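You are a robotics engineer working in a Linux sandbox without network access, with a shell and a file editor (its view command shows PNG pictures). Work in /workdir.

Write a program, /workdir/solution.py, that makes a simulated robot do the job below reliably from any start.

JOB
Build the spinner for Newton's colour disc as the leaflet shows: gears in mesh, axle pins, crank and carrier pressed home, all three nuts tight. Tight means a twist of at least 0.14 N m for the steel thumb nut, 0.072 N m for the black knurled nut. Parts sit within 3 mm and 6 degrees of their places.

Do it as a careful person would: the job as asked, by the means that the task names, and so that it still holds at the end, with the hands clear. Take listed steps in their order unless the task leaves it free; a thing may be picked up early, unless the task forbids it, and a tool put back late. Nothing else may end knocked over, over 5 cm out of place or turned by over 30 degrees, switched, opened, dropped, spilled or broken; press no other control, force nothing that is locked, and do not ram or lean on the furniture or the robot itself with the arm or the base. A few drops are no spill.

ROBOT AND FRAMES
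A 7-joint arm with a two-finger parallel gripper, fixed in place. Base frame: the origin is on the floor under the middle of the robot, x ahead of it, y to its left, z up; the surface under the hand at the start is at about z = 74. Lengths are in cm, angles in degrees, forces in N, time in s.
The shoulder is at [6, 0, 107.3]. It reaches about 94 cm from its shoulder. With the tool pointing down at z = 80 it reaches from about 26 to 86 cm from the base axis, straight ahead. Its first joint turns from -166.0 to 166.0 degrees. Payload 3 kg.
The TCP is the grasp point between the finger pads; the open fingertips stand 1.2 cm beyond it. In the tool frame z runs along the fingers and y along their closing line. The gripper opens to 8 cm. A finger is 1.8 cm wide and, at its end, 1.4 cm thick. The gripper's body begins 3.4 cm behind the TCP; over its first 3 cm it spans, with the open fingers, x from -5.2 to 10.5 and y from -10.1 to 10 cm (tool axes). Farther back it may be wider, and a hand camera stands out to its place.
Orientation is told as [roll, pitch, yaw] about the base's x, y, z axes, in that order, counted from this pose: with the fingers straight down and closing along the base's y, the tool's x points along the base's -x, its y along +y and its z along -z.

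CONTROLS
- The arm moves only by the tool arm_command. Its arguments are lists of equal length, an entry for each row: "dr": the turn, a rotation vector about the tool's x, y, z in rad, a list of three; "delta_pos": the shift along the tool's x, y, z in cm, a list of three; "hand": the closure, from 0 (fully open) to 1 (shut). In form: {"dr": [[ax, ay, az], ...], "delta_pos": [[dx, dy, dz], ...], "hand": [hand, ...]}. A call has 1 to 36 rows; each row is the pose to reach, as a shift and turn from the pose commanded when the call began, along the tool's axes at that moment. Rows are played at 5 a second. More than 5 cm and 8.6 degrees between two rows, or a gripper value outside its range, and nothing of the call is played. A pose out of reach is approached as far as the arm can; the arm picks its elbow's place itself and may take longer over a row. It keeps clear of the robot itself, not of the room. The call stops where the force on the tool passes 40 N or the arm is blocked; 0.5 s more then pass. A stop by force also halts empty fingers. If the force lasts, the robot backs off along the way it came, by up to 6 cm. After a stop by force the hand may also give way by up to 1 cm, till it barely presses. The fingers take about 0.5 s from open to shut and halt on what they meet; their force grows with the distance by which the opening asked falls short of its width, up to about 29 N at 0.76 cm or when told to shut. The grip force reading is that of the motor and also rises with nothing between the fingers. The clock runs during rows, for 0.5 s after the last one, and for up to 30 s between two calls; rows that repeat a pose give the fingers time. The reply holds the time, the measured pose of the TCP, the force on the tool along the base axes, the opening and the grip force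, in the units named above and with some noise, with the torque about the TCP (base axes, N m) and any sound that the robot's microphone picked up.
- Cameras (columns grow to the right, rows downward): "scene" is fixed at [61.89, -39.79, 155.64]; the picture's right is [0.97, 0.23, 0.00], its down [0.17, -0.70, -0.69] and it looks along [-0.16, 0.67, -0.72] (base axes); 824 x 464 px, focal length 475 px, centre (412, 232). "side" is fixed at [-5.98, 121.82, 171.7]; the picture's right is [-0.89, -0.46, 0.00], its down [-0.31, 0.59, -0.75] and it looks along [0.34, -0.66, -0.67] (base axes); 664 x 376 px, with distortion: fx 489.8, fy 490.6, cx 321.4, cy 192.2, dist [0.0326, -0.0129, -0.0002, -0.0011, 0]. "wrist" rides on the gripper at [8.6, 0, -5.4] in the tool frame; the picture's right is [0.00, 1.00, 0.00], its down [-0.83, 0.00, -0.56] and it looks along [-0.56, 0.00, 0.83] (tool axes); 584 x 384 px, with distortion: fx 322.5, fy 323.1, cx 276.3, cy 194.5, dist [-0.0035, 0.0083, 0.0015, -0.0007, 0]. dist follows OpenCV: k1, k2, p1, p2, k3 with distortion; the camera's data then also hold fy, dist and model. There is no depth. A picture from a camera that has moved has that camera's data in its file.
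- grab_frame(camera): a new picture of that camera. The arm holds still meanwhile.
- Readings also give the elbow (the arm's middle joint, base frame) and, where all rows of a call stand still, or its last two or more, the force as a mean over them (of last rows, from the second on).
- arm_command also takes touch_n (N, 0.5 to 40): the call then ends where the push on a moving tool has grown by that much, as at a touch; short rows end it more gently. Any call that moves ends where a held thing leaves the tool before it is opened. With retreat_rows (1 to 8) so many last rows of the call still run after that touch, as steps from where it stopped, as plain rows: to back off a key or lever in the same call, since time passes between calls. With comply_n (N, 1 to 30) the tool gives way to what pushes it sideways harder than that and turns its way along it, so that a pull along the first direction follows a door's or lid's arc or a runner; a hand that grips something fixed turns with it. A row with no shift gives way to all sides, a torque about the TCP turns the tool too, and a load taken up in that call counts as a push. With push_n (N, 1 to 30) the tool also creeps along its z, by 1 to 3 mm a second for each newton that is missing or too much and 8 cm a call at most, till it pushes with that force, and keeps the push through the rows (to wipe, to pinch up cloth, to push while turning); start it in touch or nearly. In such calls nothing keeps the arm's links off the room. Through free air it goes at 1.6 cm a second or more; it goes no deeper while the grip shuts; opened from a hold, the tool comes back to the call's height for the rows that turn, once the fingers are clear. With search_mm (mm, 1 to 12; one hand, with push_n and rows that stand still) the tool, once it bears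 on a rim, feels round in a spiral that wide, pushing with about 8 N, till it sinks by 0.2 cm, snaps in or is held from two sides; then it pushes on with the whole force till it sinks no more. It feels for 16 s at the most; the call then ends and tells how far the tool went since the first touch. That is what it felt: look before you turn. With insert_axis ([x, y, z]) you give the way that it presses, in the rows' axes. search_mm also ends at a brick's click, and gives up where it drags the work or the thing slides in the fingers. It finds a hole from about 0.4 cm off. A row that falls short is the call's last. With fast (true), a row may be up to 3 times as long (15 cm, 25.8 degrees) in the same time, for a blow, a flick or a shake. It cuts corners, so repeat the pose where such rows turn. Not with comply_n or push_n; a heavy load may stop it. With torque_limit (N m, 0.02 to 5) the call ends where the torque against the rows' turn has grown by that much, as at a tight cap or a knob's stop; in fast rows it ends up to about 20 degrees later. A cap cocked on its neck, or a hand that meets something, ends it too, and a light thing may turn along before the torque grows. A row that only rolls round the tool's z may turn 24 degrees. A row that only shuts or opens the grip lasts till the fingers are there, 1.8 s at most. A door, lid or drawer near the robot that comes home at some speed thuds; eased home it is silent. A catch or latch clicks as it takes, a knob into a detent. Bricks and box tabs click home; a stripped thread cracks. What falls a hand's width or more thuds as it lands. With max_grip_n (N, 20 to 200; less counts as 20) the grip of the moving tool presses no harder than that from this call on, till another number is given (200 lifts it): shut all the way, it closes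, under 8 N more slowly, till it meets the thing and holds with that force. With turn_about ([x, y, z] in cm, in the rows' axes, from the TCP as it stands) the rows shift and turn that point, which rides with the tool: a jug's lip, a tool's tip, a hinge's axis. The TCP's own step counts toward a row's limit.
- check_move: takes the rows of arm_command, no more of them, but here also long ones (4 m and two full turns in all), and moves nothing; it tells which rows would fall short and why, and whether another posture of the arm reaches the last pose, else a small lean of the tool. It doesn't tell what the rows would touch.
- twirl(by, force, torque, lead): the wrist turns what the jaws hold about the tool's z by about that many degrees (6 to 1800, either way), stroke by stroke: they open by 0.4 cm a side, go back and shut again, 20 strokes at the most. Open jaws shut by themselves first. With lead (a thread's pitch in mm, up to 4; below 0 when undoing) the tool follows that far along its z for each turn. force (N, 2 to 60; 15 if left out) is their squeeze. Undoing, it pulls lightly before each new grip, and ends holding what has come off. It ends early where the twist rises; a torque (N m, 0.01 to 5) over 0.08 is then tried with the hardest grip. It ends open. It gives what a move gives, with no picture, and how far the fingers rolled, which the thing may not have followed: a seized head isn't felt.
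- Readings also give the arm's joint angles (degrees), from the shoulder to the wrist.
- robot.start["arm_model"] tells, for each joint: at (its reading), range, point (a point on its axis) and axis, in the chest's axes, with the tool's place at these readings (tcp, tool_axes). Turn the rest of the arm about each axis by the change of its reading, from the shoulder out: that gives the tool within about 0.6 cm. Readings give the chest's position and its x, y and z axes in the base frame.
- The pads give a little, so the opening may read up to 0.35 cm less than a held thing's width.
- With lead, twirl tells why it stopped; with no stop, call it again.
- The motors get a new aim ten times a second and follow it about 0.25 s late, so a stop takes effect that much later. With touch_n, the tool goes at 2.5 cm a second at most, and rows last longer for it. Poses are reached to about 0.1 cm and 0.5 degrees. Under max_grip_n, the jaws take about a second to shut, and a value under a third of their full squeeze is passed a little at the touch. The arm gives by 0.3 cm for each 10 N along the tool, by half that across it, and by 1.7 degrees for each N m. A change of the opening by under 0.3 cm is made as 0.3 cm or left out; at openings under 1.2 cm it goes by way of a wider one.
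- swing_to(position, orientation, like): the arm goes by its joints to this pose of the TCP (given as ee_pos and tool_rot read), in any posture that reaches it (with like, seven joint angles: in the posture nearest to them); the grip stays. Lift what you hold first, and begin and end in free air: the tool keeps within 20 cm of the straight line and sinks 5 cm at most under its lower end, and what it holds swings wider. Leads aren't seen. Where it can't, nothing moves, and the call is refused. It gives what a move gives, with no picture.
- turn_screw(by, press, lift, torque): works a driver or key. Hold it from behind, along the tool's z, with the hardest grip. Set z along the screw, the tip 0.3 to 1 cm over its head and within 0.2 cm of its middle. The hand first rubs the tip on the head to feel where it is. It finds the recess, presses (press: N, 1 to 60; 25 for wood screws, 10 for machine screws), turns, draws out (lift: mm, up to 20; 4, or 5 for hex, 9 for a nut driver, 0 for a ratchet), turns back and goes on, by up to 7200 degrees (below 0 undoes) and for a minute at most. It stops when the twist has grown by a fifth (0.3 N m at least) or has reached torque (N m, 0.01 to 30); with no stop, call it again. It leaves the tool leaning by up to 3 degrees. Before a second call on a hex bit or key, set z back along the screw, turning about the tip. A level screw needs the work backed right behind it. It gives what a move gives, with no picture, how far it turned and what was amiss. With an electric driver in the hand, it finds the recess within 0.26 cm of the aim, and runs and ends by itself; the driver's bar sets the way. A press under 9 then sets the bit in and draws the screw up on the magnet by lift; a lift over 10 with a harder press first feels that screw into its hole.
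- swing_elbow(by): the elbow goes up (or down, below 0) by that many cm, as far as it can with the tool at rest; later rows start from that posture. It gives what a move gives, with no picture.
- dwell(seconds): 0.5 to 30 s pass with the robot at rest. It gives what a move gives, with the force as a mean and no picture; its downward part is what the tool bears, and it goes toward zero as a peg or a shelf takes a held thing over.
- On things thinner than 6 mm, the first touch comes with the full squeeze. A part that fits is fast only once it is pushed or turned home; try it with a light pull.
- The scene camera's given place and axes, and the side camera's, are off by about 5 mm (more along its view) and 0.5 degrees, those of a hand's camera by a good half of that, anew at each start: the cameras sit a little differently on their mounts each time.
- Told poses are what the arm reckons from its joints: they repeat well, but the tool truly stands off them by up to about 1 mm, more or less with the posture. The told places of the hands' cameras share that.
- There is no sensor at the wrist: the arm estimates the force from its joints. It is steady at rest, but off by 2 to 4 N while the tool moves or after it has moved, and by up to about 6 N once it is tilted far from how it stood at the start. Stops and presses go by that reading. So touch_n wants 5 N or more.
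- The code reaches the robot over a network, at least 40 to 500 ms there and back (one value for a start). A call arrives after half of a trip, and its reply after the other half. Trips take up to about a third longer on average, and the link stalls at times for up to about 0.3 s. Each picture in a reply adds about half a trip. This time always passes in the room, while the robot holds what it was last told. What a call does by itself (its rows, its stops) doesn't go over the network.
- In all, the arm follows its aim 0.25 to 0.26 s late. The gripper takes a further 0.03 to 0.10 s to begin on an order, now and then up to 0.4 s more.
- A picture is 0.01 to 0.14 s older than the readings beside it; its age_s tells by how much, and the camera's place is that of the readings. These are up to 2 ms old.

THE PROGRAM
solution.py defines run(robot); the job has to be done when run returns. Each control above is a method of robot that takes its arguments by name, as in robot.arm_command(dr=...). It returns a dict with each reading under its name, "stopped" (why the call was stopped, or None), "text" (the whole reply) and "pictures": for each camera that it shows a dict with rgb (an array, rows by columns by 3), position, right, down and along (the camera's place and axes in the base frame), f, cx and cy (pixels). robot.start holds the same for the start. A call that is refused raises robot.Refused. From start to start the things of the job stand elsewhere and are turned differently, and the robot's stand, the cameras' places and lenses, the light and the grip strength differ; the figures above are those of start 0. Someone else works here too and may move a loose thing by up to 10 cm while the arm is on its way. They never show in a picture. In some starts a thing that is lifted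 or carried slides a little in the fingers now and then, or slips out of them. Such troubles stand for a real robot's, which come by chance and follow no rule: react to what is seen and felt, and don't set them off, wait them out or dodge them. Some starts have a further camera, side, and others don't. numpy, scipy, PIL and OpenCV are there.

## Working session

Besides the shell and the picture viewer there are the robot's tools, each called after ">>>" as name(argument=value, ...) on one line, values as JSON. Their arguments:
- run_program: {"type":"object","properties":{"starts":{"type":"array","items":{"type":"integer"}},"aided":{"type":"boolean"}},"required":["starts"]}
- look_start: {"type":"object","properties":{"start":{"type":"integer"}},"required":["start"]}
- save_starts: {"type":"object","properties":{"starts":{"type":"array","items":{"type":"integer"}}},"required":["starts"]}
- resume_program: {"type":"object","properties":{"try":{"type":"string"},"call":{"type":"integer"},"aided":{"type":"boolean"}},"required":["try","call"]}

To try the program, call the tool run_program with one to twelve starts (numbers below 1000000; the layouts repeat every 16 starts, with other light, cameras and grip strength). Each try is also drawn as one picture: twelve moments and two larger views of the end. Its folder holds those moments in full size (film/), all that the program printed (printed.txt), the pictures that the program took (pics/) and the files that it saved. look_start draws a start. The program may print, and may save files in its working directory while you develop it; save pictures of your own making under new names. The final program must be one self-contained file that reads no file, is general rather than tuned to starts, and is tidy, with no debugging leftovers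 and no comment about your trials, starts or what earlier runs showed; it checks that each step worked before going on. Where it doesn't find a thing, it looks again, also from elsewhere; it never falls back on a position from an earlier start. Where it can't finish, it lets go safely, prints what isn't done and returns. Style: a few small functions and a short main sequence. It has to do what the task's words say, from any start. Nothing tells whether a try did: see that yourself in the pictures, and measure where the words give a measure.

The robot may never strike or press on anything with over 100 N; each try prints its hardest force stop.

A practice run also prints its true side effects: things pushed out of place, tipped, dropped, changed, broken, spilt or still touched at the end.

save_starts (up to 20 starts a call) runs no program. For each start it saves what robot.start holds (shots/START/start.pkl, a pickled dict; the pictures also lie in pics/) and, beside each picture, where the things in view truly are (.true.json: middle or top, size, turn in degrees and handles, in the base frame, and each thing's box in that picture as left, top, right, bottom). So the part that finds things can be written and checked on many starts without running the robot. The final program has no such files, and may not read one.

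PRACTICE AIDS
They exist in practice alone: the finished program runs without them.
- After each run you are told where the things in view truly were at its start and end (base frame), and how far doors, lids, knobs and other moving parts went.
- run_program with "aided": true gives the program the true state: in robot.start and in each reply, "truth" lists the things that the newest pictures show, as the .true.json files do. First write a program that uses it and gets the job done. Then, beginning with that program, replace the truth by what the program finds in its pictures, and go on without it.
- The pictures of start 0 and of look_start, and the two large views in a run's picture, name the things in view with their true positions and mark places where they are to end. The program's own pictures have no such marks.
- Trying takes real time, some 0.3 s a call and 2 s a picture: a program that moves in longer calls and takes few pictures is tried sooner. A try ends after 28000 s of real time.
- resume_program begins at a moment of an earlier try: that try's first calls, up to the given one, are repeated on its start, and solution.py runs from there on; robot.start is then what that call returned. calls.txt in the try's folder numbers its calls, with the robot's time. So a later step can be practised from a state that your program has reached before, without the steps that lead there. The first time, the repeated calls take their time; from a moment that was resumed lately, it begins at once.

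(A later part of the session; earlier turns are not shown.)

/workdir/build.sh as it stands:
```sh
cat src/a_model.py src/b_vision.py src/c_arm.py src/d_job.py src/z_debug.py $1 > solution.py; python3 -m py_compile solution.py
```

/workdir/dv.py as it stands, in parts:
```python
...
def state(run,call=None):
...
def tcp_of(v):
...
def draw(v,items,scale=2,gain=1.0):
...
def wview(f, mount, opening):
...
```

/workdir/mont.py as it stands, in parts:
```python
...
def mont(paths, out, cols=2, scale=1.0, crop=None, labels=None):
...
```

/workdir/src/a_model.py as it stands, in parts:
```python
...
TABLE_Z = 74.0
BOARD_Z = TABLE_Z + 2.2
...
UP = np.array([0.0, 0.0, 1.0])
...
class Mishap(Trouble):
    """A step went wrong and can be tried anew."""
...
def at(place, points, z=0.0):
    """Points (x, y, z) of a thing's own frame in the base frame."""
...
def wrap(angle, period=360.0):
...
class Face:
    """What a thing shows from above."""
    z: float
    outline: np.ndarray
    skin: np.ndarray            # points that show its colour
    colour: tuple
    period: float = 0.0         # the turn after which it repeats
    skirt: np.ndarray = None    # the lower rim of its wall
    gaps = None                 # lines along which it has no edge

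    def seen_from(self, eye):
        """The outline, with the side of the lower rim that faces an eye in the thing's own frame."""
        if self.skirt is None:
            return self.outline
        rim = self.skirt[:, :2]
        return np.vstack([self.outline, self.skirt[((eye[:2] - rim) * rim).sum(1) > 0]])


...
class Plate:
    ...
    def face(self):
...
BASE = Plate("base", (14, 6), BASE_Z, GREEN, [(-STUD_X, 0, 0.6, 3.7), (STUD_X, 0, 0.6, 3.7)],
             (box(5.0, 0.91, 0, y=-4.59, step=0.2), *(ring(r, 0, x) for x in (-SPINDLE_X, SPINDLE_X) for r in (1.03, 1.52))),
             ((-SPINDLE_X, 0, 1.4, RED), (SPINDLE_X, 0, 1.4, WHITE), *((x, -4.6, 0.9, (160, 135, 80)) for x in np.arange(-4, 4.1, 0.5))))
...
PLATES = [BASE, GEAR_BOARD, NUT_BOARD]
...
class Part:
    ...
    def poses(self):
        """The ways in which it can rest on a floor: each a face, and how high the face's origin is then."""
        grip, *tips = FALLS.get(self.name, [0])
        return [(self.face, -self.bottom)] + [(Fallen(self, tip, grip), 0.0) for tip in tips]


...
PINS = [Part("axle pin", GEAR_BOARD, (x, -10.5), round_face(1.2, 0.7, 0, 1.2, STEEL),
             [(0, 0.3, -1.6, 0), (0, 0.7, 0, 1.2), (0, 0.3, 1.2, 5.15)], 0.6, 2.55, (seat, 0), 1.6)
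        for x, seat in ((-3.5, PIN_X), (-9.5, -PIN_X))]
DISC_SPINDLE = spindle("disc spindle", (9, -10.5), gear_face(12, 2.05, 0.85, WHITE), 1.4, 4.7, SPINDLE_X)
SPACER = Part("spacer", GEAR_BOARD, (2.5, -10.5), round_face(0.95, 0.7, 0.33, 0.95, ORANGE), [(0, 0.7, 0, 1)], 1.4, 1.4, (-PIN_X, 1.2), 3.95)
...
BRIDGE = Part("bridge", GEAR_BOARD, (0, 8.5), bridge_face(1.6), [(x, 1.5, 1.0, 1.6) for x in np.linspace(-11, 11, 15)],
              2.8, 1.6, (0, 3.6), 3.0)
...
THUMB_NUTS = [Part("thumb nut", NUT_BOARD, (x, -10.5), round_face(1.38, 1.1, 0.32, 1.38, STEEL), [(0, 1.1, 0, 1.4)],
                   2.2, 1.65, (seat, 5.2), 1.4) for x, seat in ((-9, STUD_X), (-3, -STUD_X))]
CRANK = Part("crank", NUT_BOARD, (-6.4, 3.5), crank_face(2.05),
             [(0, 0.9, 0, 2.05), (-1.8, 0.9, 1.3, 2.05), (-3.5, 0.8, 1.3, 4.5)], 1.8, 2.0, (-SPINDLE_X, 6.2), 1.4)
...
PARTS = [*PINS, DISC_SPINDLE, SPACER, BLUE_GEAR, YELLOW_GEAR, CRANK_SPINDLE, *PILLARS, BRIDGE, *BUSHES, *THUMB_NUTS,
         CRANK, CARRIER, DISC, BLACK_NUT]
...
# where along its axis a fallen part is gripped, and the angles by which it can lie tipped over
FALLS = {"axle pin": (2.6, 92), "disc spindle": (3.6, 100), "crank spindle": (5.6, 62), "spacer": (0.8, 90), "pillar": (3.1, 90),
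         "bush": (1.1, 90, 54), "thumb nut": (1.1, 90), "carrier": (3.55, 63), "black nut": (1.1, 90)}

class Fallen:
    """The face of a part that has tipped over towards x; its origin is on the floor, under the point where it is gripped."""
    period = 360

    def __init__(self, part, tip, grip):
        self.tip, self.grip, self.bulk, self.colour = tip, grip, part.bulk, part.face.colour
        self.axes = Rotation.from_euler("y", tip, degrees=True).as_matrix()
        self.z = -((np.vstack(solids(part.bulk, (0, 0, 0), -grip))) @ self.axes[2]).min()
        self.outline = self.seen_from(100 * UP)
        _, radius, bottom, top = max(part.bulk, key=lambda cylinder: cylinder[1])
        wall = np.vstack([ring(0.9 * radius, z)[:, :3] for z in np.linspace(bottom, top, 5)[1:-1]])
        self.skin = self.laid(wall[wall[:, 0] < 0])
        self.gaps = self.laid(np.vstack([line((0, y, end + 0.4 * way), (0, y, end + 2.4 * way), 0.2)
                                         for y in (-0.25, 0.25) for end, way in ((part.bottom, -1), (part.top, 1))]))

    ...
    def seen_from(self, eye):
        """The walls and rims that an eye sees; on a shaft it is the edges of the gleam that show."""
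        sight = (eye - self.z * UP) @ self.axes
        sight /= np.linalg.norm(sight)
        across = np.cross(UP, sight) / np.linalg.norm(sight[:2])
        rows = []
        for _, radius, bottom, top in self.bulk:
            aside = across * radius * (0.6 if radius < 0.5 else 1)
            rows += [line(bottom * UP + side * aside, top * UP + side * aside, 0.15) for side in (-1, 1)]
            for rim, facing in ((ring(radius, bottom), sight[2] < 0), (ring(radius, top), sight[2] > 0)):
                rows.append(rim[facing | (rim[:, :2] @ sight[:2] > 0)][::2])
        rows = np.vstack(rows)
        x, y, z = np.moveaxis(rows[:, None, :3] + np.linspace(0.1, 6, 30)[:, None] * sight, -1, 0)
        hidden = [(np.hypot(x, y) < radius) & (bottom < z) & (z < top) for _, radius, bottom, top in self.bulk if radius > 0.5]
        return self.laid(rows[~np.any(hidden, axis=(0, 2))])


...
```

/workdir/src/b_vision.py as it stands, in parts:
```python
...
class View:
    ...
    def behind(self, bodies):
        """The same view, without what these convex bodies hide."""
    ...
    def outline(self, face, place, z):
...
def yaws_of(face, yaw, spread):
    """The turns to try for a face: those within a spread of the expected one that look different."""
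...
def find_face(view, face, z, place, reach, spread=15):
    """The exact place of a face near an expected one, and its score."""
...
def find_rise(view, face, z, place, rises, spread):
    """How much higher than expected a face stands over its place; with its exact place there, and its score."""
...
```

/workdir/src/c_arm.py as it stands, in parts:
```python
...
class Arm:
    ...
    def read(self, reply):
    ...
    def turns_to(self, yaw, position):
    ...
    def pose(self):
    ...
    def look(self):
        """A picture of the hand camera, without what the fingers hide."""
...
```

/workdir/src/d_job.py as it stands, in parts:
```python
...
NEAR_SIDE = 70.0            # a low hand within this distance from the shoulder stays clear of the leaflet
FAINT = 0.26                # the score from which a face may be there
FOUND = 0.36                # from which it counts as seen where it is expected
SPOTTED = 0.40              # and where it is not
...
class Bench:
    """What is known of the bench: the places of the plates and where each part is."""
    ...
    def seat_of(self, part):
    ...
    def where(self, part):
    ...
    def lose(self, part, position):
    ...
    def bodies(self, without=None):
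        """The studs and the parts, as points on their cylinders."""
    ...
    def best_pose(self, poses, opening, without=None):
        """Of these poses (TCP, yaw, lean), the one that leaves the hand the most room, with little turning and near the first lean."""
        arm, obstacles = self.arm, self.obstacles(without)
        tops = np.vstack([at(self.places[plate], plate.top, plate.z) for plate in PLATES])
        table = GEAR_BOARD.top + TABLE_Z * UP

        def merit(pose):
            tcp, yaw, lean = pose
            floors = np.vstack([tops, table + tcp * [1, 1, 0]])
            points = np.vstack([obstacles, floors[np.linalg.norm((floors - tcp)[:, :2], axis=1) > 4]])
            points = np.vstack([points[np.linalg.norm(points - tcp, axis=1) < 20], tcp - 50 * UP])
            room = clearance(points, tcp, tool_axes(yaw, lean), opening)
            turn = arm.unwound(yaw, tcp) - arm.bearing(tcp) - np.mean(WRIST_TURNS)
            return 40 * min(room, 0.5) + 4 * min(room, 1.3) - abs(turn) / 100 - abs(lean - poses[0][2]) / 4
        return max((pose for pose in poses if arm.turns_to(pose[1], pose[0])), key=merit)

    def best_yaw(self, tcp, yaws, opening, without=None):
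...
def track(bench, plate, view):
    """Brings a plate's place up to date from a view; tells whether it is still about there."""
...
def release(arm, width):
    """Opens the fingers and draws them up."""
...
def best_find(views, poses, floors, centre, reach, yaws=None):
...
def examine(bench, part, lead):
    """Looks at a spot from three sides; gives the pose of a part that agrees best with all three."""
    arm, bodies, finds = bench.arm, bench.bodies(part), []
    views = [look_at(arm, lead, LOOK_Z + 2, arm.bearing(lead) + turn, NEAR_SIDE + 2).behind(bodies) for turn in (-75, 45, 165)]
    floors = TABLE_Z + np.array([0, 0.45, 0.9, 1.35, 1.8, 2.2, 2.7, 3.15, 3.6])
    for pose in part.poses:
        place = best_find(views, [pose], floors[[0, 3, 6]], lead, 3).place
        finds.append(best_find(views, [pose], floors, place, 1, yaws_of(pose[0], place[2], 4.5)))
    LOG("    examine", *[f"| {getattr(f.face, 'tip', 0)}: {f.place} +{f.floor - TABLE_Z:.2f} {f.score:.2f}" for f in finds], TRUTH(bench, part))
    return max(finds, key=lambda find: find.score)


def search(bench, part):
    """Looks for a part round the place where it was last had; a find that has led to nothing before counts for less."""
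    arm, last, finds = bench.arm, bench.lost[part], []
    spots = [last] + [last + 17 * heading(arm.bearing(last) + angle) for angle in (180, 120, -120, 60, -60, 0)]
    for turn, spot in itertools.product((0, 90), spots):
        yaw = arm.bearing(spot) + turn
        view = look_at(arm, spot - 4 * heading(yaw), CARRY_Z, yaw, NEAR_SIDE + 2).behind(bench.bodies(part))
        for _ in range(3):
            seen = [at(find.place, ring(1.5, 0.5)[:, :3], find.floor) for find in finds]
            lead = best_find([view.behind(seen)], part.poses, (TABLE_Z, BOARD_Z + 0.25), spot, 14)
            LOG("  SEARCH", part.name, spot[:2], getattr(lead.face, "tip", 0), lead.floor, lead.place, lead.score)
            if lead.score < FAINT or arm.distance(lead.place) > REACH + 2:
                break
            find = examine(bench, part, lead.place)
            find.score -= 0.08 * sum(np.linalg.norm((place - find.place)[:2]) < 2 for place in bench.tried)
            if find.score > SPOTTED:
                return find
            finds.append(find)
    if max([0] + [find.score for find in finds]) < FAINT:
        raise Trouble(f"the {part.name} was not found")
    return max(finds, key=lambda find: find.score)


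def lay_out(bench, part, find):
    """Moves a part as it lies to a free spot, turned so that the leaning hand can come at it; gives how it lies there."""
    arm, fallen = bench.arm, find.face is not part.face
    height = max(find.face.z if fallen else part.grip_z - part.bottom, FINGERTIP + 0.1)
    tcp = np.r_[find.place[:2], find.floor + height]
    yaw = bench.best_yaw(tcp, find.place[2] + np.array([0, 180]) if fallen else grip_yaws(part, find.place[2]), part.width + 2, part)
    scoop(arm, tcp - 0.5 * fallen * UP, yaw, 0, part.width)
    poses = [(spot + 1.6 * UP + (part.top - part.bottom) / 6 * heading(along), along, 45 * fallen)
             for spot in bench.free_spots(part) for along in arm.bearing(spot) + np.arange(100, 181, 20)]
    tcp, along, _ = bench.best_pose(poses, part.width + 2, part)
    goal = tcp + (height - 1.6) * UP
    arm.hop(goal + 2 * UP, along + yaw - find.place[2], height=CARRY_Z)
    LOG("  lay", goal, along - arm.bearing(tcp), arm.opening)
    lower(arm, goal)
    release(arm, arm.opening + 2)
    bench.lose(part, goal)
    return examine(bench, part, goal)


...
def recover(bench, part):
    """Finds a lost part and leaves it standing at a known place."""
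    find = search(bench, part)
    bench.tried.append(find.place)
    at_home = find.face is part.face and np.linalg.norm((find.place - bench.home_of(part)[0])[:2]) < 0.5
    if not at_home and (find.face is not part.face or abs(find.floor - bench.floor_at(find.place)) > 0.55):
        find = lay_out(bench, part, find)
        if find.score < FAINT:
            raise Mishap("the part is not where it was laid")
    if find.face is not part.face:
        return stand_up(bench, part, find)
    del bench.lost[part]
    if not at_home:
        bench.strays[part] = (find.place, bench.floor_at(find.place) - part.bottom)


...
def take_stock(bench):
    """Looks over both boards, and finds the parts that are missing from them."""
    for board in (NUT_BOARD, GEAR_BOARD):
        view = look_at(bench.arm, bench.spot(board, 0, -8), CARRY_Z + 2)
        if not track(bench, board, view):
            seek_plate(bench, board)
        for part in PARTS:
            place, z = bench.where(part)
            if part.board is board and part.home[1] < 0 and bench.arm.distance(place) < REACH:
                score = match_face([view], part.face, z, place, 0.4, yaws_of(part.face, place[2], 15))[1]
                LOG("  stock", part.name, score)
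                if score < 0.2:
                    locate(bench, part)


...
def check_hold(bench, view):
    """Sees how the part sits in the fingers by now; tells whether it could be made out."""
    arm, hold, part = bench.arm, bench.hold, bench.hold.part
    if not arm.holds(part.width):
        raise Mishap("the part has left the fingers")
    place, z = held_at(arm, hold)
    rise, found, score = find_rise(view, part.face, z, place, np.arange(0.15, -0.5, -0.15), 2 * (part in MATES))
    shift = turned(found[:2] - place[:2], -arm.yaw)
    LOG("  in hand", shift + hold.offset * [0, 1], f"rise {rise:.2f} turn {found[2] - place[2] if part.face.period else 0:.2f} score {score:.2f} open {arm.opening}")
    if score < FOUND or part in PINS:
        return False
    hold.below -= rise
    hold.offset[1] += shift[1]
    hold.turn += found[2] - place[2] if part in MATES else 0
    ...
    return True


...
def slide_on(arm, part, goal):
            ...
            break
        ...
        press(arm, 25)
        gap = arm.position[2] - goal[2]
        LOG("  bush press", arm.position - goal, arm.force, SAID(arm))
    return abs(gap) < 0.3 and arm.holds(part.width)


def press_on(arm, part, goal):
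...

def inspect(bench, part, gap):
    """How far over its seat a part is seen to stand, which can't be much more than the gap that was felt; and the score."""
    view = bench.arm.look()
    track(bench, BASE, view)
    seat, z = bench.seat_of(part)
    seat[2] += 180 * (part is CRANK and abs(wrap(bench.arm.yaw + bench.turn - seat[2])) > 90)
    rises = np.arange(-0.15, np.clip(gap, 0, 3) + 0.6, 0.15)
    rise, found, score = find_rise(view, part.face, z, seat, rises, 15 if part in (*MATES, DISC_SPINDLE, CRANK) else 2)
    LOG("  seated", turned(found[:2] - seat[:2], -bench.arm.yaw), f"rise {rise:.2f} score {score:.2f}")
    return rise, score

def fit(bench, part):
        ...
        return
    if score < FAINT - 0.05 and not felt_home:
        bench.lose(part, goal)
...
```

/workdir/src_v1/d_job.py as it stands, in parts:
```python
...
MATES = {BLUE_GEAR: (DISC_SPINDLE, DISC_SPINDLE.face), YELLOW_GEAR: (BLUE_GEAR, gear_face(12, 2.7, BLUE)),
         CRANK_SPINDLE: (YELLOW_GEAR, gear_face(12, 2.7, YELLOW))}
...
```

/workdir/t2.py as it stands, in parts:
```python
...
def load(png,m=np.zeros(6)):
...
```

```bash
cd /workdir && python3 - <<'EOF'
import re
p='src/d_job.py'; s=open(p).read()
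s=s.replace('''        return max((pose for pose in poses if arm.turns_to(pose[1], pose[0])), key=merit)
''','''        poses = [pose for pose in poses if arm.turns_to(pose[1], pose[0])]
        if not poses:
            raise Mishap("the wrist does not turn that far")
        return max(poses, key=merit)
''')
s=s.replace('''def inspect(bench, part, gap):
    """How far over its seat a part is seen to stand, which can't be much more than the gap that was felt; and the score."""
    view = bench.arm.look()
    track(bench, BASE, view)
    seat, z = bench.seat_of(part)
    seat[2] += 180 * (part is CRANK and abs(wrap(bench.arm.yaw + bench.turn - seat[2])) > 90)
    rises = np.arange(-0.15, np.clip(gap, 0, 3) + 0.6, 0.15)
    rise, found, score = find_rise(view, part.face, z, seat, rises, 15 if part in (*MATES, DISC_SPINDLE, CRANK) else 2)
''','''def inspect(bench, part, gap, yaw):
    """How far over its seat a part is seen to stand, which can't be much more than the gap that was felt; and the score."""
    view = bench.arm.look()
    track(bench, BASE, view)
    seat, z = bench.seat_of(part)
    rises = np.arange(-0.15, np.clip(gap, 0, 3) + 0.6, 0.15)
    rise, found, score = find_rise(view, part.face, z, np.r_[seat[:2], yaw], rises, 2 if part is BRIDGE else 15)
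''')
s=s.replace('''    gap = arm.position[2] - goal[2]
    bench.turn, bench.hold, bench.fitted[part] = bench.hold.turn, None, gap
    release(arm, part.width + 1.2)
    rise, score = inspect(bench, part, gap)
''','''    gap, yaw = arm.position[2] - goal[2], bench.where(part)[0][2]
    bench.hold, bench.fitted[part] = None, gap
    release(arm, part.width + 1.2)
    rise, score = inspect(bench, part, gap, yaw)
''')
open(p,'w').write(s)
EOF
cat > t12.py <<'EOF'
from dv import *
import collections,sys
from multiprocessing import Pool
cv2.setNumThreads(1)
S=pickle.load(open('set.pkl','rb'))
def one(e):
    kind,k,f,mount,place,z,op=e; part=PARTS[k]; v=wview(f,mount,op)
    if kind=='home':
        p,s=find_face(v,part.face,z,place,0.35); return (part.name,kind),(np.linalg.norm((p-place)[:2]),s)
    rises=np.arange(0.15,-0.5,-0.15) if kind=='hand' else np.arange(-0.15,0.6,0.15)
    rise,p,s=find_rise(v,part.face,z,place,rises,(2*(part in MATES)) if kind=='hand' else 2 if part is BRIDGE else 15); return (part.name,kind),(rise,s)
if __name__=='__main__':
    seen=collections.Counter(); T=[]
    for e in S[::-1]:
        key=(PARTS[e[1]].name,e[0]); seen[key]+=1
        if seen[key]<=16: T.append(e)
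    R=collections.defaultdict(list)
    for key,r in Pool(2).map(one,T): R[key].append(r)
    for name in dict.fromkeys(p.name for p in PARTS):
        out=f'{name:13s}'
        for kind in ('home','hand','seat'):
            a=np.array(R.get((name,kind),[[np.nan,np.nan]])); s=np.sort(a[:,1])
            out+=f' | {kind} n={len(a):2d} {np.median(a[:,0]):5.2f} max {abs(a[:,0]).max():.2f} sc {s[0]:.2f} {s[min(1,len(s)-1)]:.2f} {np.median(s):.2f}'
        print(out)
EOF
time python3 t12.py
```

```text
axle pin      | home n=16  0.03 max 0.07 sc 0.44 0.46 0.56 | hand n=16 -0.10 max 0.24 sc 0.26 0.28 0.33 | seat n=16  0.01 max 0.07 sc 0.59 0.59 0.66
disc spindle  | home n=10  0.04 max 0.12 sc 0.58 0.60 0.64 | hand n=10 -0.14 max 0.24 sc 0.17 0.18 0.30 | seat n=10 -0.05 max 0.09 sc 0.58 0.61 0.64
spacer        | home n=15  0.04 max 0.08 sc 0.82 0.82 0.88 | hand n=14 -0.11 max 0.20 sc 0.58 0.59 0.65 | seat n=14  0.03 max 0.16 sc 0.50 0.53 0.59
blue gear     | home n=14  0.02 max 0.08 sc 0.51 0.51 0.60 | hand n=14 -0.14 max 0.65 sc 0.22 0.23 0.31 | seat n=14 -0.04 max 0.12 sc 0.41 0.43 0.49
yellow gear   | home n=14  0.06 max 0.08 sc 0.58 0.58 0.63 | hand n=14 -0.15 max 0.21 sc 0.27 0.31 0.40 | seat n=13  0.05 max 0.19 sc 0.64 0.64 0.66
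crank spindle | home n=13  0.06 max 0.14 sc 0.49 0.49 0.56 | hand n=13 -0.11 max 0.18 sc 0.34 0.35 0.49 | seat n=13  0.08 max 0.16 sc 0.49 0.50 0.55
pillar        | home n=16  0.04 max 0.12 sc 0.85 0.86 0.88 | hand n=16 -0.15 max 0.22 sc 0.09 0.11 0.49 | seat n=16 -0.05 max 0.24 sc 0.23 0.28 0.36
bridge        | home n= 5  0.08 max 0.10 sc 0.88 0.89 0.90 | hand n= 4 -0.07 max 0.13 sc 0.49 0.56 0.58 | seat n= 4  0.01 max 0.11 sc 0.68 0.70 0.71
bush          | home n= 9  0.07 max 0.11 sc 0.76 0.77 0.79 | hand n= 9 -0.12 max 0.23 sc 0.55 0.56 0.72 | seat n= 8  0.00 max 0.23 sc 0.53 0.53 0.55
thumb nut     | home n=10  0.04 max 0.12 sc 0.74 0.76 0.78 | hand n= 9 -0.15 max 0.18 sc 0.36 0.39 0.42 | seat n= 6 -0.15 max 0.20 sc 0.56 0.57 0.62
crank         | home n= 3  0.08 max 0.09 sc 0.82 0.85 0.85 | hand n= 3 -0.10 max 0.10 sc 0.28 0.35 0.35 | seat n= 1  0.01 max 0.01 sc 0.56 0.56 0.56
carrier       | home n= 1  0.05 max 0.05 sc 0.89 0.89 0.89 | hand n= 1 -0.35 max 0.35 sc 0.34 0.34 0.34 | seat n= 1  0.04 max 0.04 sc 0.84 0.84 0.84
colour disc   | home n= 1  0.08 max 0.08 sc 0.81 0.81 0.81 | hand n= 1 -0.15 max 0.15 sc 0.79 0.79 0.79 | seat n= 1 -0.01 max 0.01 sc 0.76 0.76 0.76
black nut     | home n= 1  0.03 max 0.03 sc 0.81 0.81 0.81 | hand n= 1 -0.15 max 0.15 sc 0.58 0.58 0.58 | seat n= 1   nan max nan sc nan nan nan
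real	0m35.782s
user	1m4.399s
sys	0m1.212s
```

```bash
cd /workdir && cat > t13.py <<'EOF'
from dv import *
import collections,sys
from multiprocessing import Pool
cv2.setNumThreads(1)
S=pickle.load(open('set.pkl','rb'))
def one(e):
    kind,k,f,mount,place,z,op=e; part=PARTS[k]; v=wview(f,mount,op); tcp,T=tcp_of(v)
    rise,p,s=find_rise(v,part.face,z,place,np.arange(0.15,-0.5,-0.15),(2*(part in MATES))); return part.name,(s,rise,((p-place)*[1,1,0])@T[:,1],p[2]-place[2] if part.face.period else 0)
if __name__=='__main__':
    T=[e for e in S if e[0]=='hand' and PARTS[e[1]].name in ('disc spindle','blue gear','yellow gear','pillar','crank spindle','crank')]
    R=collections.defaultdict(list)
    for key,r in Pool(2).map(one,T): R[key].append(r)
    for name in R: print(name, ' '.join(f'[{s:.2f} {r:.2f} {y:.2f} {t:.1f}]' for s,r,y,t in sorted(R[name])[:14]))
EOF
time python3 t13.py; grep -h -A1 "in hand" runs/016_start26/log.txt | grep -v "^--" | head -20; grep -h "lower" runs/016_start26/log.txt | cut -c1-60 | head -30
```

```text
blue gear [0.22 -0.09 -0.01 -0.2] [0.23 -0.15 0.00 0.4] [0.25 -0.20 0.04 0.1] [0.29 -0.04 -0.01 0.5] [0.29 -0.18 -0.05 -0.3] [0.30 -0.12 0.03 0.3] [0.31 -0.65 0.02 0.4] [0.32 -0.10 -0.01 0.1] [0.34 -0.21 -0.00 -0.0] [0.35 -0.08 0.04 -0.1] [0.36 -0.14 0.02 -0.1] [0.38 -0.12 0.00 -0.0] [0.41 -0.24 -0.03 -0.6] [0.50 -0.18 -0.03 -0.0]
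yellow gear [0.27 -0.12 0.03 -0.4] [0.31 -0.15 0.03 0.1] [0.33 -0.09 0.02 -0.3] [0.36 -0.20 0.01 -0.0] [0.37 -0.10 0.04 0.3] [0.38 -0.18 -0.04 0.2] [0.40 -0.07 -0.00 0.2] [0.41 -0.09 -0.03 0.2] [0.42 -0.15 -0.02 0.1] [0.42 -0.13 -0.01 -0.1] [0.43 -0.16 0.04 0.1] [0.44 -0.14 0.00 -0.1] [0.45 -0.21 -0.03 -0.2] [0.48 -0.18 -0.03 0.7]
crank spindle [0.34 -0.07 0.04 0.3] [0.35 -0.02 0.02 -0.2] [0.43 -0.02 0.01 -0.2] [0.44 -0.02 0.02 -0.0] [0.48 -0.12 0.02 -1.2] [0.48 -0.15 -0.04 -0.6] [0.49 -0.08 0.01 -0.6] [0.50 -0.18 -0.05 -1.1] [0.50 -0.06 0.03 -0.7] [0.53 -0.12 -0.02 0.7] [0.53 -0.12 0.00 -0.1] [0.58 -0.14 -0.05 -0.1] [0.59 -0.11 -0.05 -1.8]
pillar [0.09 -0.02 0.05 0.0] [0.11 -0.13 0.09 0.0] [0.12 -0.10 0.06 0.0] [0.22 -0.12 0.03 0.0] [0.35 -0.19 0.04 0.0] [0.39 -0.20 0.03 0.0] [0.41 -0.14 -0.05 0.0] [0.44 -0.18 -0.02 0.0] [0.46 -0.07 0.03 0.0] [0.48 -0.20 0.05 0.0] [0.48 -0.13 0.03 0.0] [0.49 -0.15 0.03 0.0] [0.49 -0.16 0.01 0.0] [0.49 -0.08 0.00 0.0]
disc spindle [0.17 -0.06 0.02 -0.7] [0.18 -0.05 0.00 0.4] [0.25 -0.05 0.06 0.3] [0.26 -0.16 0.00 -0.9] [0.27 -0.14 0.02 -2.0] [0.32 -0.18 0.00 -0.7] [0.33 -0.14 0.03 2.6] [0.36 -0.24 0.01 -1.8] [0.37 -0.19 -0.01 -1.1] [0.38 -0.13 0.01 -0.6]
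crank [0.28 -0.02 0.10 -0.6] [0.35 -0.10 -0.10 1.4] [0.69 -0.10 -0.02 0.6]
  in hand [ 0.   -0.02] rise -1.12 turn 0.00 score 0.61 open 0.59
    base [-0.01  0.02  0.02] 0.95 of 0.94
  in hand [ 0.   -0.05] rise -1.07 turn 0.00 score 0.59 open 0.59
    base [ 0.01 -0.02 -0.02] 0.97 of 0.74
  in hand [-0.  0.] rise 0.04 turn -0.66 score 0.40 open 0.79
    base [-0.01  0.03  0.03] 0.96 of 0.88
  in hand [ 0.   -0.03] rise 0.05 turn 0.00 score 0.67 open 1.24
    base [-0.01 -0.02  0.  ] 0.90 of 0.67
  in hand [ 0.   -0.03] rise 0.06 turn -0.06 score 0.36 open 2.59
    base [0.03 0.03 0.04] 0.98 of 0.49
  in hand [-0.    0.08] rise 0.05 turn 2.30 score 0.32 open 2.59
    base [ 0.01 -0.    0.02] 0.98 of 0.56
  in hand [-0.   -0.01] rise 0.04 turn -0.56 score 0.56 open 0.79
    base [-0.03  0.01 -0.01] 0.91 of 0.37
  in hand [ 0.   -0.05] rise -0.03 turn 0.00 score 0.31 open 1.6
    base [-0.01  0.03  0.13] 0.97 of 0.55
  in hand [-0.    0.05] rise -0.19 turn 0.00 score 0.13 open 1.55
    base [ 0.04 -0.02 -0.13] 0.89 of 0.28
  in hand [ 0.   -0.07] rise 0.08 turn -0.32 score 0.33 open 2.72
    base [0.01 0.02 0.06] 0.96 of 0.20
  lower [-0.01 -0.03  0.53] [-1.  -2.6  0.2] #36 t=76.7 stop
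  lower [-0.01 -0.03  1.4 ] [-2.5 -1.  -1. ] #59 t=109.7 sto
  lower [-0.02 -0.04  0.04] [-1.2 -1.7  2.3] #81 t=145.5 sto
  lower [ 0.01 -0.02  0.05] [-1.2 -0.3  1.1] #102 t=178.5 st
  lower [0.03 0.05 0.07] [-0.1 -2.4  1.5] #124 t=210.9 stop 
  lower [ 0.04  0.   -0.02] [-1.3 -2.3 -0.5] #146 t=245.7 st
  lower [-0.04  0.07 -0.  ] [-0.1 -0.4  2.2] #170 t=280.4 st
  lower [0.02 0.02 0.  ] [-3.5 -1.6  3.1] #190 t=313.3 stop 
  lower [ 0.01 -0.03  5.2 ] [-1.8 -0.7  1. ] #213 t=345.2 st
  lower [-0.03  0.08 -0.07] [-0.5 -3.1 -0.2] #215 t=352.2 st
  lower [0.06 0.   1.91] [-1.4 -2.8  0.8] #252 t=410.1 stop 
  lower [-0.04 -0.11  0.01] [-1.3 -0.3 -0.6] #254 t=415.9 st
  lower [0.09 0.08 0.49] [-2.4  0.8  1.5] #269 t=444.3 stop 
  lower [-0.01  0.12 -0.03] [-2.  -1.6  1.4] #271 t=459.7 st
  lower [0.08 0.05 0.44] [-1.2 -1.1  1.6] #292 t=492.4 stop 
  lower [0.05 0.05 0.04] [-1.8 -1.1  1.3] #294 t=503.2 stop 
  lower [-0.06 -0.06  0.61] [ 0.  -1.   0.8] #315 t=532.9 st
  lower [-0.05  0.02  0.51] [-0.5  0.9  0.8] #338 t=700.4 st
  lower [-0.05  0.11  0.18] [-1.3  0.5  0.9] #365 t=916.1 st
  lower [ 0.02  0.01 -0.49] [-2.3  0.1  0.5] #395 t=959.2 
  lower [ 0.11 -0.01  0.03] [-1.5  0.   1.8] #422 t=997.9 st
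  lower [ 0.02 -0.02  0.6 ] [-0.8 -0.2  2.8] #443 t=1025.5 s
real	0m13.178s
user	0m22.965s
sys	0m1.324s
```

```bash
cd /workdir && python3 - <<'EOF'
p='src/d_job.py'; s=open(p).read()
s=s.replace('''FAINT = 0.26                # the score from which a face may be there
''','''TRACE = 0.2                 # the score under which a face is not where it is expected
FAINT = 0.26                # from which it may be anywhere else
''')
s=s.replace("if score < 0.2:\n                    locate","if score < TRACE:\n                    locate")
s=s.replace("if score < FOUND or part in PINS:","if score < TRACE or part in PINS:")
s=s.replace("if score < FAINT - 0.05 and not felt_home:","if score < TRACE and not felt_home:")
open(p,'w').write(s)
EOF
for r in 015_start21 016_start20 015_start17 015_start22; do echo $r; tail -8 runs/$r/log.txt | cut -c1-220; ls runs/$r/pics | grep png | tail -4; ls runs/$r; done 2>&1 | head -90
```

```text
015_start21
  grip 0.59 [-2.  -0.6 -0.1] hold([-0.02  0.  ],2.42,-165.0)
  MISHAP the arm was stopped on its way: stopped in row 16: the held thing left the tool; the commanded pose is now the measured one [48.4  52.24 94.1 ] 0.0 #35 t=68.5 heard: thud | stop 16: the held thing left the tool 
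== axle pin #38 t=72.4
    gear board [-0.01  0.06 -0.03] 0.98 of 0.29
  axle pin seen [ 0.74 -0.4   0.  ] 0.06 yaw 47
    gear board [-0.03  0.03 -0.01] 0.99 of 0.70
  axle pin seen [-0.03 -0.31  0.  ] 0.06 yaw -43
NOT DONE dropped axle pin
053_wrist.png
056_wrist.png
058_wrist.png
061_wrist.png
calls.txt
film
film.png
log.txt
pics
printed.txt
solution.py
state_0024.pkl
state_0038.pkl
016_start20
  grip 0.6 [-0.4  0.9 -0.5] hold([0.02 0.  ],2.51,-165.0)
  MISHAP the arm was stopped on its way: stopped in row 18: the held thing left the tool; the commanded pose is now the measured one [52.54 40.56 94.  ] 0.0 #35 t=70.8 heard: thud | stop 18: the held thing left the tool 
== axle pin #38 t=74.4
    gear board [-0.01  0.01  0.07] 0.79 of 0.29
  axle pin seen [ 0.62 -0.48  0.  ] 0.06 yaw 30
    gear board [-0.02  0.06  0.04] 0.96 of 0.33
  axle pin seen [ 0.44 -0.16  0.  ] 0.06 yaw 120
NOT DONE dropped axle pin
054_wrist.png
057_wrist.png
059_wrist.png
061_wrist.png
calls.txt
film
film.png
log.txt
pics
printed.txt
solution.py
state_0024.pkl
state_0038.pkl
015_start17
  grip 2.13 [ 0.8 -1.3 -1.8] hold([0.04 0.11],1.48,-90.0)
  MISHAP the arm was stopped on its way: stopped in row 9: the held thing left the tool; the commanded pose is now the measured one [66.29 30.41 93.99] 0.0 #332 t=697.6 heard: thud | stop 9: the held thing left the tool 
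== thumb nut #335 t=701.2
    nut board [ 0.   -0.01  0.03] 0.79 of 0.71
  thumb nut seen [-0.47 -0.61  0.01] 0.01 yaw 43
    nut board [0.04 0.04 0.03] 0.95 of 0.37
  thumb nut seen [-0.75  0.31 -0.  ] 0.01 yaw 133
NOT DONE dropped thumb nut
385_wrist.png
387_wrist.png
389_wrist.png
391_wrist.png
calls.txt
film
film.png
log.txt
pics
printed.txt
solution.py
state_0024.pkl
state_0046.pkl
state_0068.pkl
state_0088.pkl
state_0107.pkl
state_0129.pkl
state_0156.pkl
state_0179.pkl
state_0204.pkl
state_0223.pkl
state_0241.pkl
state_0262.pkl
state_0283.pkl
state_0305.pkl
state_0324.pkl
state_0335.pkl
015_start22
  grip 1.23 [-0.2  0.5  0. ] hold([-0.04  0.  ],1.41,-165.0)
  MISHAP the arm was stopped on its way: stopped in row 8: the held thing left the tool; the commanded pose is now the measured one [18.99 56.57 93.96] 0.0 #156 t=296.4 heard: thud | stop 8: the held thing left the tool 
== spacer #159 t=301.1
    gear board [-0.   -0.   -0.03] 0.98 of 0.42
  spacer seen [ 0.58 -0.03  0.  ] 0.22 yaw 44
    gear board [-0.01 -0.02  0.01] 0.96 of 0.75
  spacer seen [-0.26 -0.18 -0.  ] 0.19 yaw -46
NOT DONE dropped spacer
197_wrist.png
```

```bash
cd /workdir && cat > t14.py <<'EOF'
from dv import *
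import time
class R: pass
def bench_of(run, call=None):
    st=state(run,call); b=Bench.__new__(Bench)
    b.places={PLATES[k[1]]:v for k,v in st['bench']['places'].items()}
    b.fitted={};b.strays={};b.lost={};b.hold=None;b.tried=[];b.aside=0
    return b,st
ims=[]
for run,call,part,last,pics,done in (('015_start21',38,PINS[0],(48.4,52.24),(56,58,61),0),('016_start20',38,PINS[0],(52.54,40.56),(57,59,61),0),('015_start17',335,THUMB_NUTS[0],(66.3,30.4),(387,389,391),12),('015_start22',159,SPACER,(19,56.6),(197,199,201,202,203),3)):
    b,st=bench_of(run,call)
    for p in PARTS[:done]: b.fitted[p]=0
    b.lose(part,np.array(last))
    fs=sorted(glob.glob(f'runs/{run}/pics/*_wrist.png'), key=lambda f:int(f.split('/')[-1].split('_')[0]))[-3:]
    for f in fs:
        v=wview(f,st['arm']['mount'],8.0).behind(b.bodies(part)); tcp,T=tcp_of(v); t=time.time()
        spot=np.r_[(tcp-4*T[:,0])[:2],0]
        lead=best_find([v],part.poses,(TABLE_Z,BOARD_Z+0.25),spot,14)
        print(run,f[-13:-10],tcp,getattr(lead.face,'tip',0),lead.floor,lead.place,round(lead.score,2),round(time.time()-t,1))
        lift=dict(part.poses)[lead.face] if lead.face is not part.face else -part.bottom if False else [l for fa,l in part.poses if fa is lead.face][0]
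        o=v.outline(lead.face,lead.place,lead.floor+lift); im=draw(v,[(at(lead.place,o[:,:3],lead.floor+lift),(0,0,255))],scale=1)
        im[v.clear==0]//=2
        ims.append(im)
mont(ims,'v/m.png',cols=3)
EOF
sed -i 's/lift=dict(part.poses)\[lead.face\] if lead.face is not part.face else -part.bottom if False else \[l/lift=[l/' t14.py; python3 t14.py
```

```text
015_start21 056 [ 43.48  46.04 104.15] 0 74.0 [51.2  48.93  0.  ] 0.49 4.5
015_start21 058 [ 37.69  50.82 104.12] 0 74.0 [51.27 48.59  0.  ] 0.51 4.4
015_start21 061 [ 49.22  41.38 104.2 ] 92 76.45 [ 50.56  47.71 288.  ] 0.48 4.7
016_start20 057 [ 46.54  35.37 104.11] 0 74.0 [52.75 44.25  0.  ] 0.52 4.4
016_start20 059 [ 41.57  41.08 104.11] 0 74.0 [52.88 43.98  0.  ] 0.43 4.0
016_start20 061 [ 51.44  29.75 104.13] 0 74.0 [52.71 44.46  0.  ] 0.44 4.9
015_start17 387 [ 59.19  26.86 104.07] 0 74.0 [68.07 25.88  0.  ] 0.69 4.5
015_start17 389 [ 55.72  33.64 104.05] 0 74.0 [68.25 25.62  0.  ] 0.75 3.9
015_start17 391 [ 62.51  20.28 104.02] 0 76.45 [66.93 25.71  0.  ] 0.75 4.3
015_start22 199 [ 17.27  48.79 104.08] 0 74.0 [14.89 58.78  0.  ] 0.76 5.0
015_start22 201 [  9.92  50.5  104.09] 0 74.0 [15.22 58.67  0.  ] 0.78 4.9
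015_start22 203 [ 24.58  47.12 104.13] 0 76.45 [14.91 57.52  0.  ] 0.73 4.6
```

View /workdir/v/m.png

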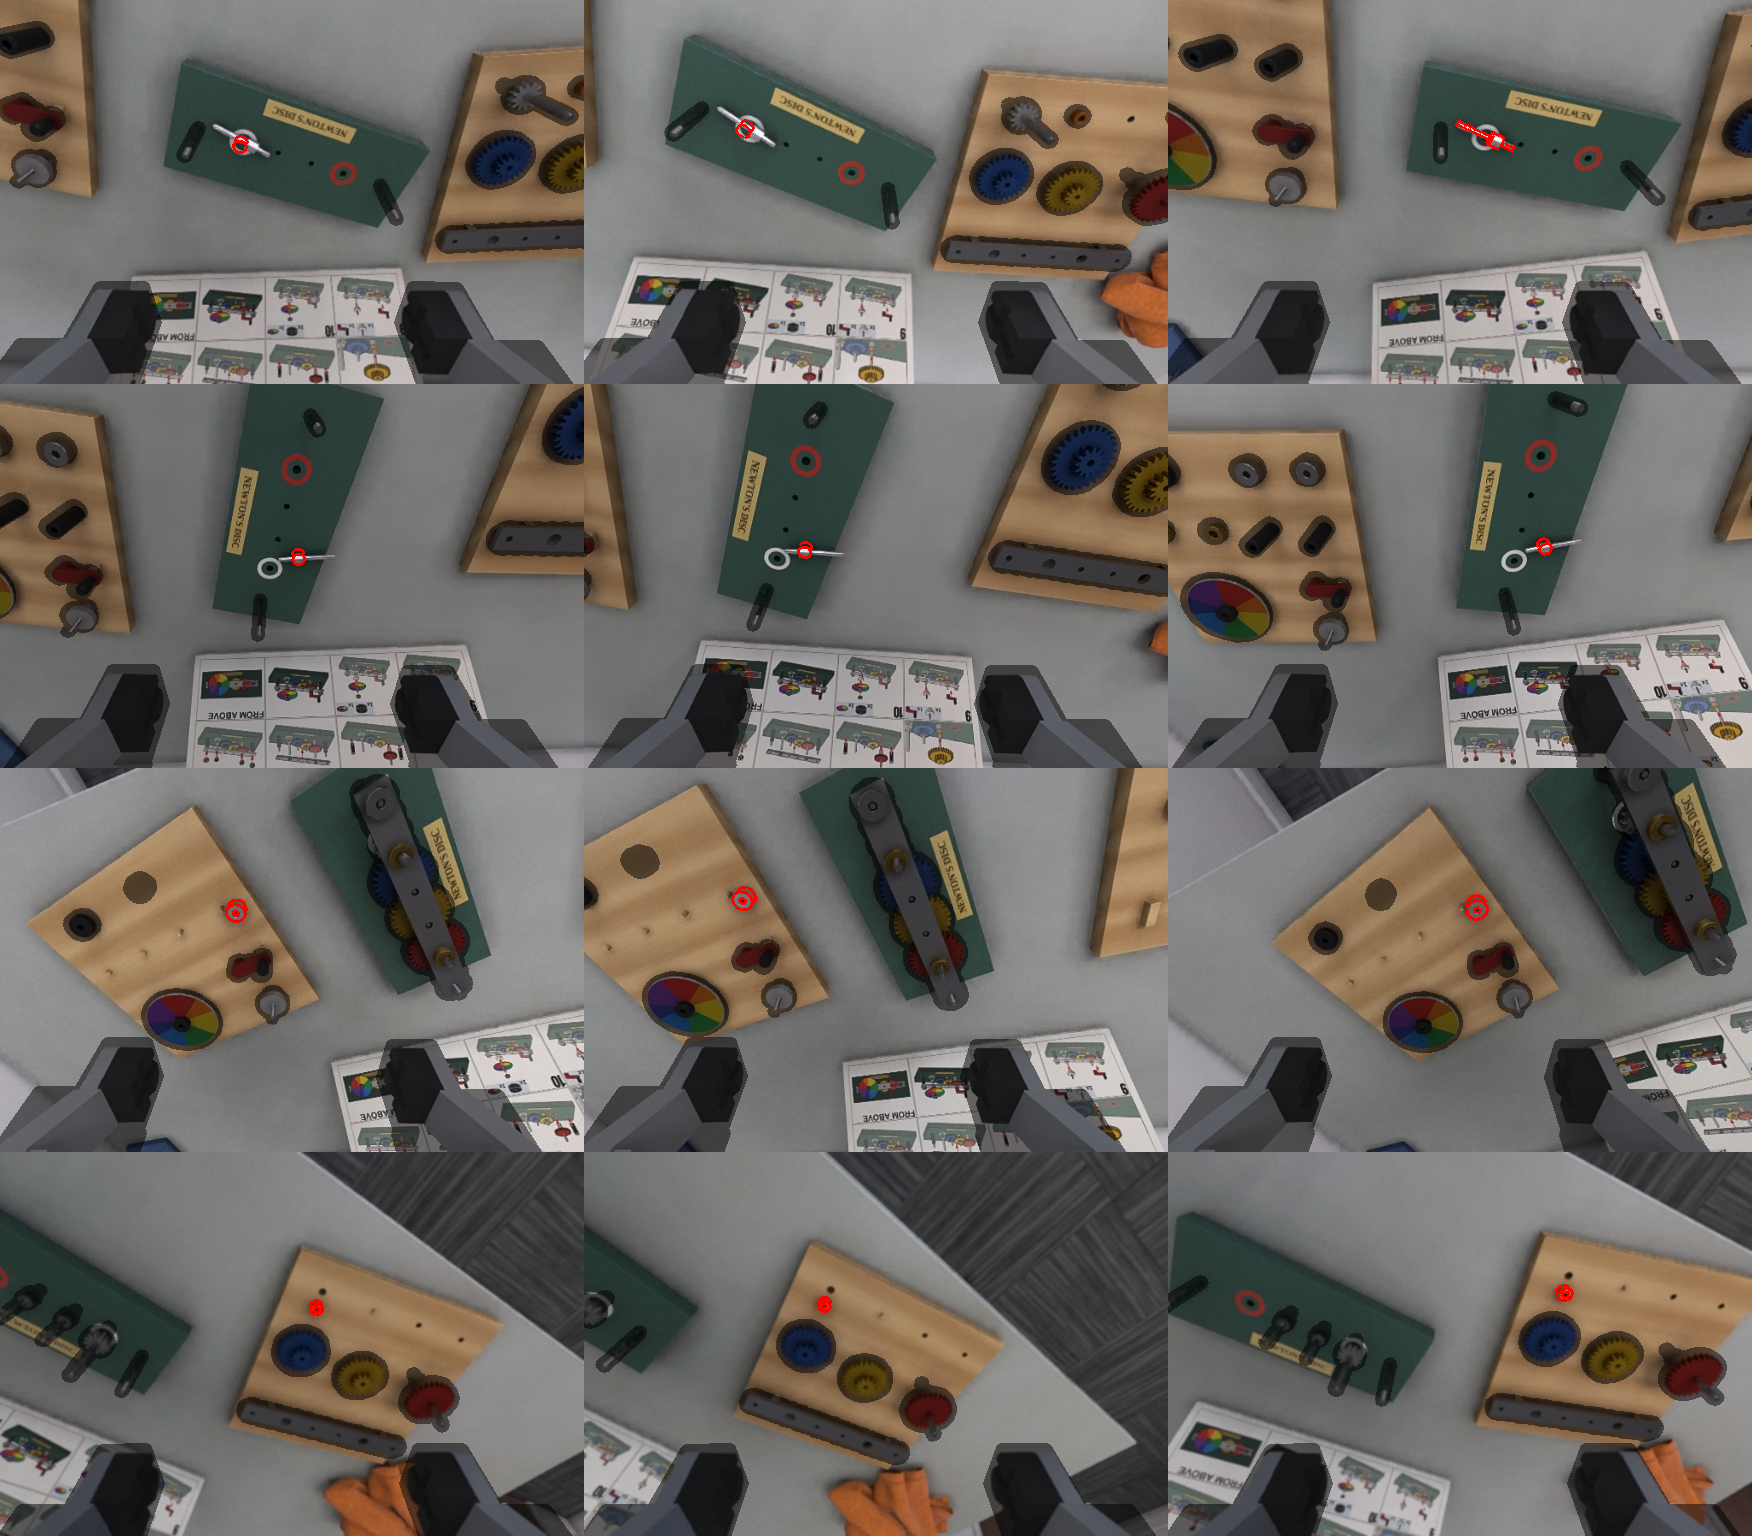

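```bash
cd /workdir && cat > t15.py <<'EOF'
from dv import *
import time
exec(open('t14.py').read().split('ims=[]')[0].split('import time')[1])
for run,call,part,last,done in (('015_start21',38,PINS[0],(51.2,48.9),0),('016_start20',38,PINS[0],(52.7,44.2),0),('015_start17',335,THUMB_NUTS[0],(68,25.9),13),('015_start22',159,SPACER,(14.9,58.8),3)):
    b,st=bench_of(run,call)
    for p in PARTS[:done]: b.fitted[p]=0
    b.lose(part,np.array(last))
    fs=sorted(glob.glob(f'runs/{run}/pics/*_wrist.png'), key=lambda f:int(f.split('/')[-1].split('_')[0]))[-3:]
    views=[wview(f,st['arm']['mount'],8.0).behind(b.bodies(part)) for f in fs]; lead=np.r_[last,0]
    floors = TABLE_Z + np.array([0, 0.45, 0.9, 1.35, 1.8, 2.2, 2.7, 3.15, 3.6]); t=time.time()
    for pose in part.poses:
        place = best_find(views, [pose], floors[[0, 3, 6]], lead, 3).place
        f=best_find(views, [pose], floors, place, 1, yaws_of(pose[0], place[2], 4.5))
        print(run, getattr(f.face,'tip',0), f.place, round(f.floor-TABLE_Z,2), round(f.score,2), round(time.time()-t,1))
EOF
python3 t15.py
```

```text
015_start21 0 [50.07 48.44  0.  ] 0.0 0.34 0.2
015_start21 92 [ 50.53  47.56 289.5 ] 2.7 0.47 9.6
016_start20 0 [52.35 43.74  0.  ] 0.9 0.48 0.2
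016_start20 92 [ 50.93  45.14 142.5 ] 2.7 0.35 9.0
015_start17 0 [66.98 25.79  0.  ] 2.2 0.77 0.2
015_start17 90 [ 67.1   25.68 210.  ] 1.35 0.42 4.6
015_start22 0 [14.9  57.67  0.  ] 2.2 0.82 0.1
015_start22 90 [ 14.9   57.32 261.  ] 2.2 0.52 4.2
```

```bash
cd /workdir && python3 - <<'EOF'
p='src/a_model.py'; s=open(p).read()
s=s.replace('''    gaps = None                 # lines along which it has no edge
''','''    gaps = None                 # lines along which it has no edge
    tip = 0                     # how far the thing has tipped over
''')
s=s.replace('''        return [(self.face, -self.bottom)] + [(Fallen(self, tip, grip), 0.0) for tip in tips]''',
'''        return [(self.face, -self.bottom)] * (0 not in tips) + [(Silhouette(self, tip, grip), 0.0) for tip in tips]''')
s=s.replace('"axle pin": (2.6, 92)','"axle pin": (2.6, 0, 92)')
s=s.replace('''class Fallen:
    """The face of a part that has tipped over towards x; its origin is on the floor, under the point where it is gripped."""
    period = 360

''','''class Silhouette:
    """The face of a part that has tipped over towards x; its origin is on the floor, under the point where it is gripped."""

''')
s=s.replace('''        self.axes = Rotation.from_euler("y", tip, degrees=True).as_matrix()
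''','''        self.axes, self.period = Rotation.from_euler("y", tip, degrees=True).as_matrix(), 360 * (tip > 0)
''')
s=s.replace("self.outline = self.seen_from(100 * UP)","self.outline = self.seen_from(np.array([0, 1, 100]))")
s=s.replace("sight = (eye - self.z * UP) @ self.axes","sight = (eye - self.z * UP) @ self.axes")
open(p,'w').write(s)
p='src/d_job.py'; s=open(p).read()
s=s.replace("arm, fallen = bench.arm, find.face is not part.face","arm, fallen = bench.arm, find.face.tip > 0")
s=s.replace("at_home = find.face is part.face and np","at_home = not find.face.tip and np")
s=s.replace("(find.face is not part.face or abs","(find.face.tip or abs")
s=s.replace("    if find.face is not part.face:\n","    if find.face.tip:\n")
s=s.replace("getattr(f.face, 'tip', 0)","f.face.tip").replace('getattr(lead.face, "tip", 0)',"lead.face.tip")
open(p,'w').write(s)
EOF
python3 t15.py | head -4
cat > t16.py <<'EOF'
from dv import *
S=pickle.load(open('set.pkl','rb'))
T=[e for e in S if e[0]=='home' and e[1]<2][:8]
for kind,k,f,mount,place,z,op in T:
    part=PARTS[k]; v=wview(f,mount,op)
    print([ (fa.tip, round(best_find([v],[(fa,l)],[z-1.6],place,1).score,2)) for fa,l in part.poses])
EOF
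python3 t16.py
```

```text
015_start21 0 [51.5  47.07  0.  ] 2.2 0.04 0.4
015_start21 92 [ 50.53  47.56 289.5 ] 2.7 0.47 9.3
016_start20 0 [51.07 47.03  0.  ] 2.2 0.15 0.3
016_start20 92 [ 50.93  45.14 142.5 ] 2.7 0.35 9.1
[(0, 0.32), (92, 0.08)]
[(0, 0.29), (92, 0.08)]
[(0, 0.32), (92, 0.07)]
[(0, 0.26), (92, 0.08)]
[(0, 0.36), (92, 0.09)]
[(0, 0.28), (92, 0.06)]
[(0, 0.36), (92, 0.09)]
[(0, 0.33), (92, 0.1)]
```

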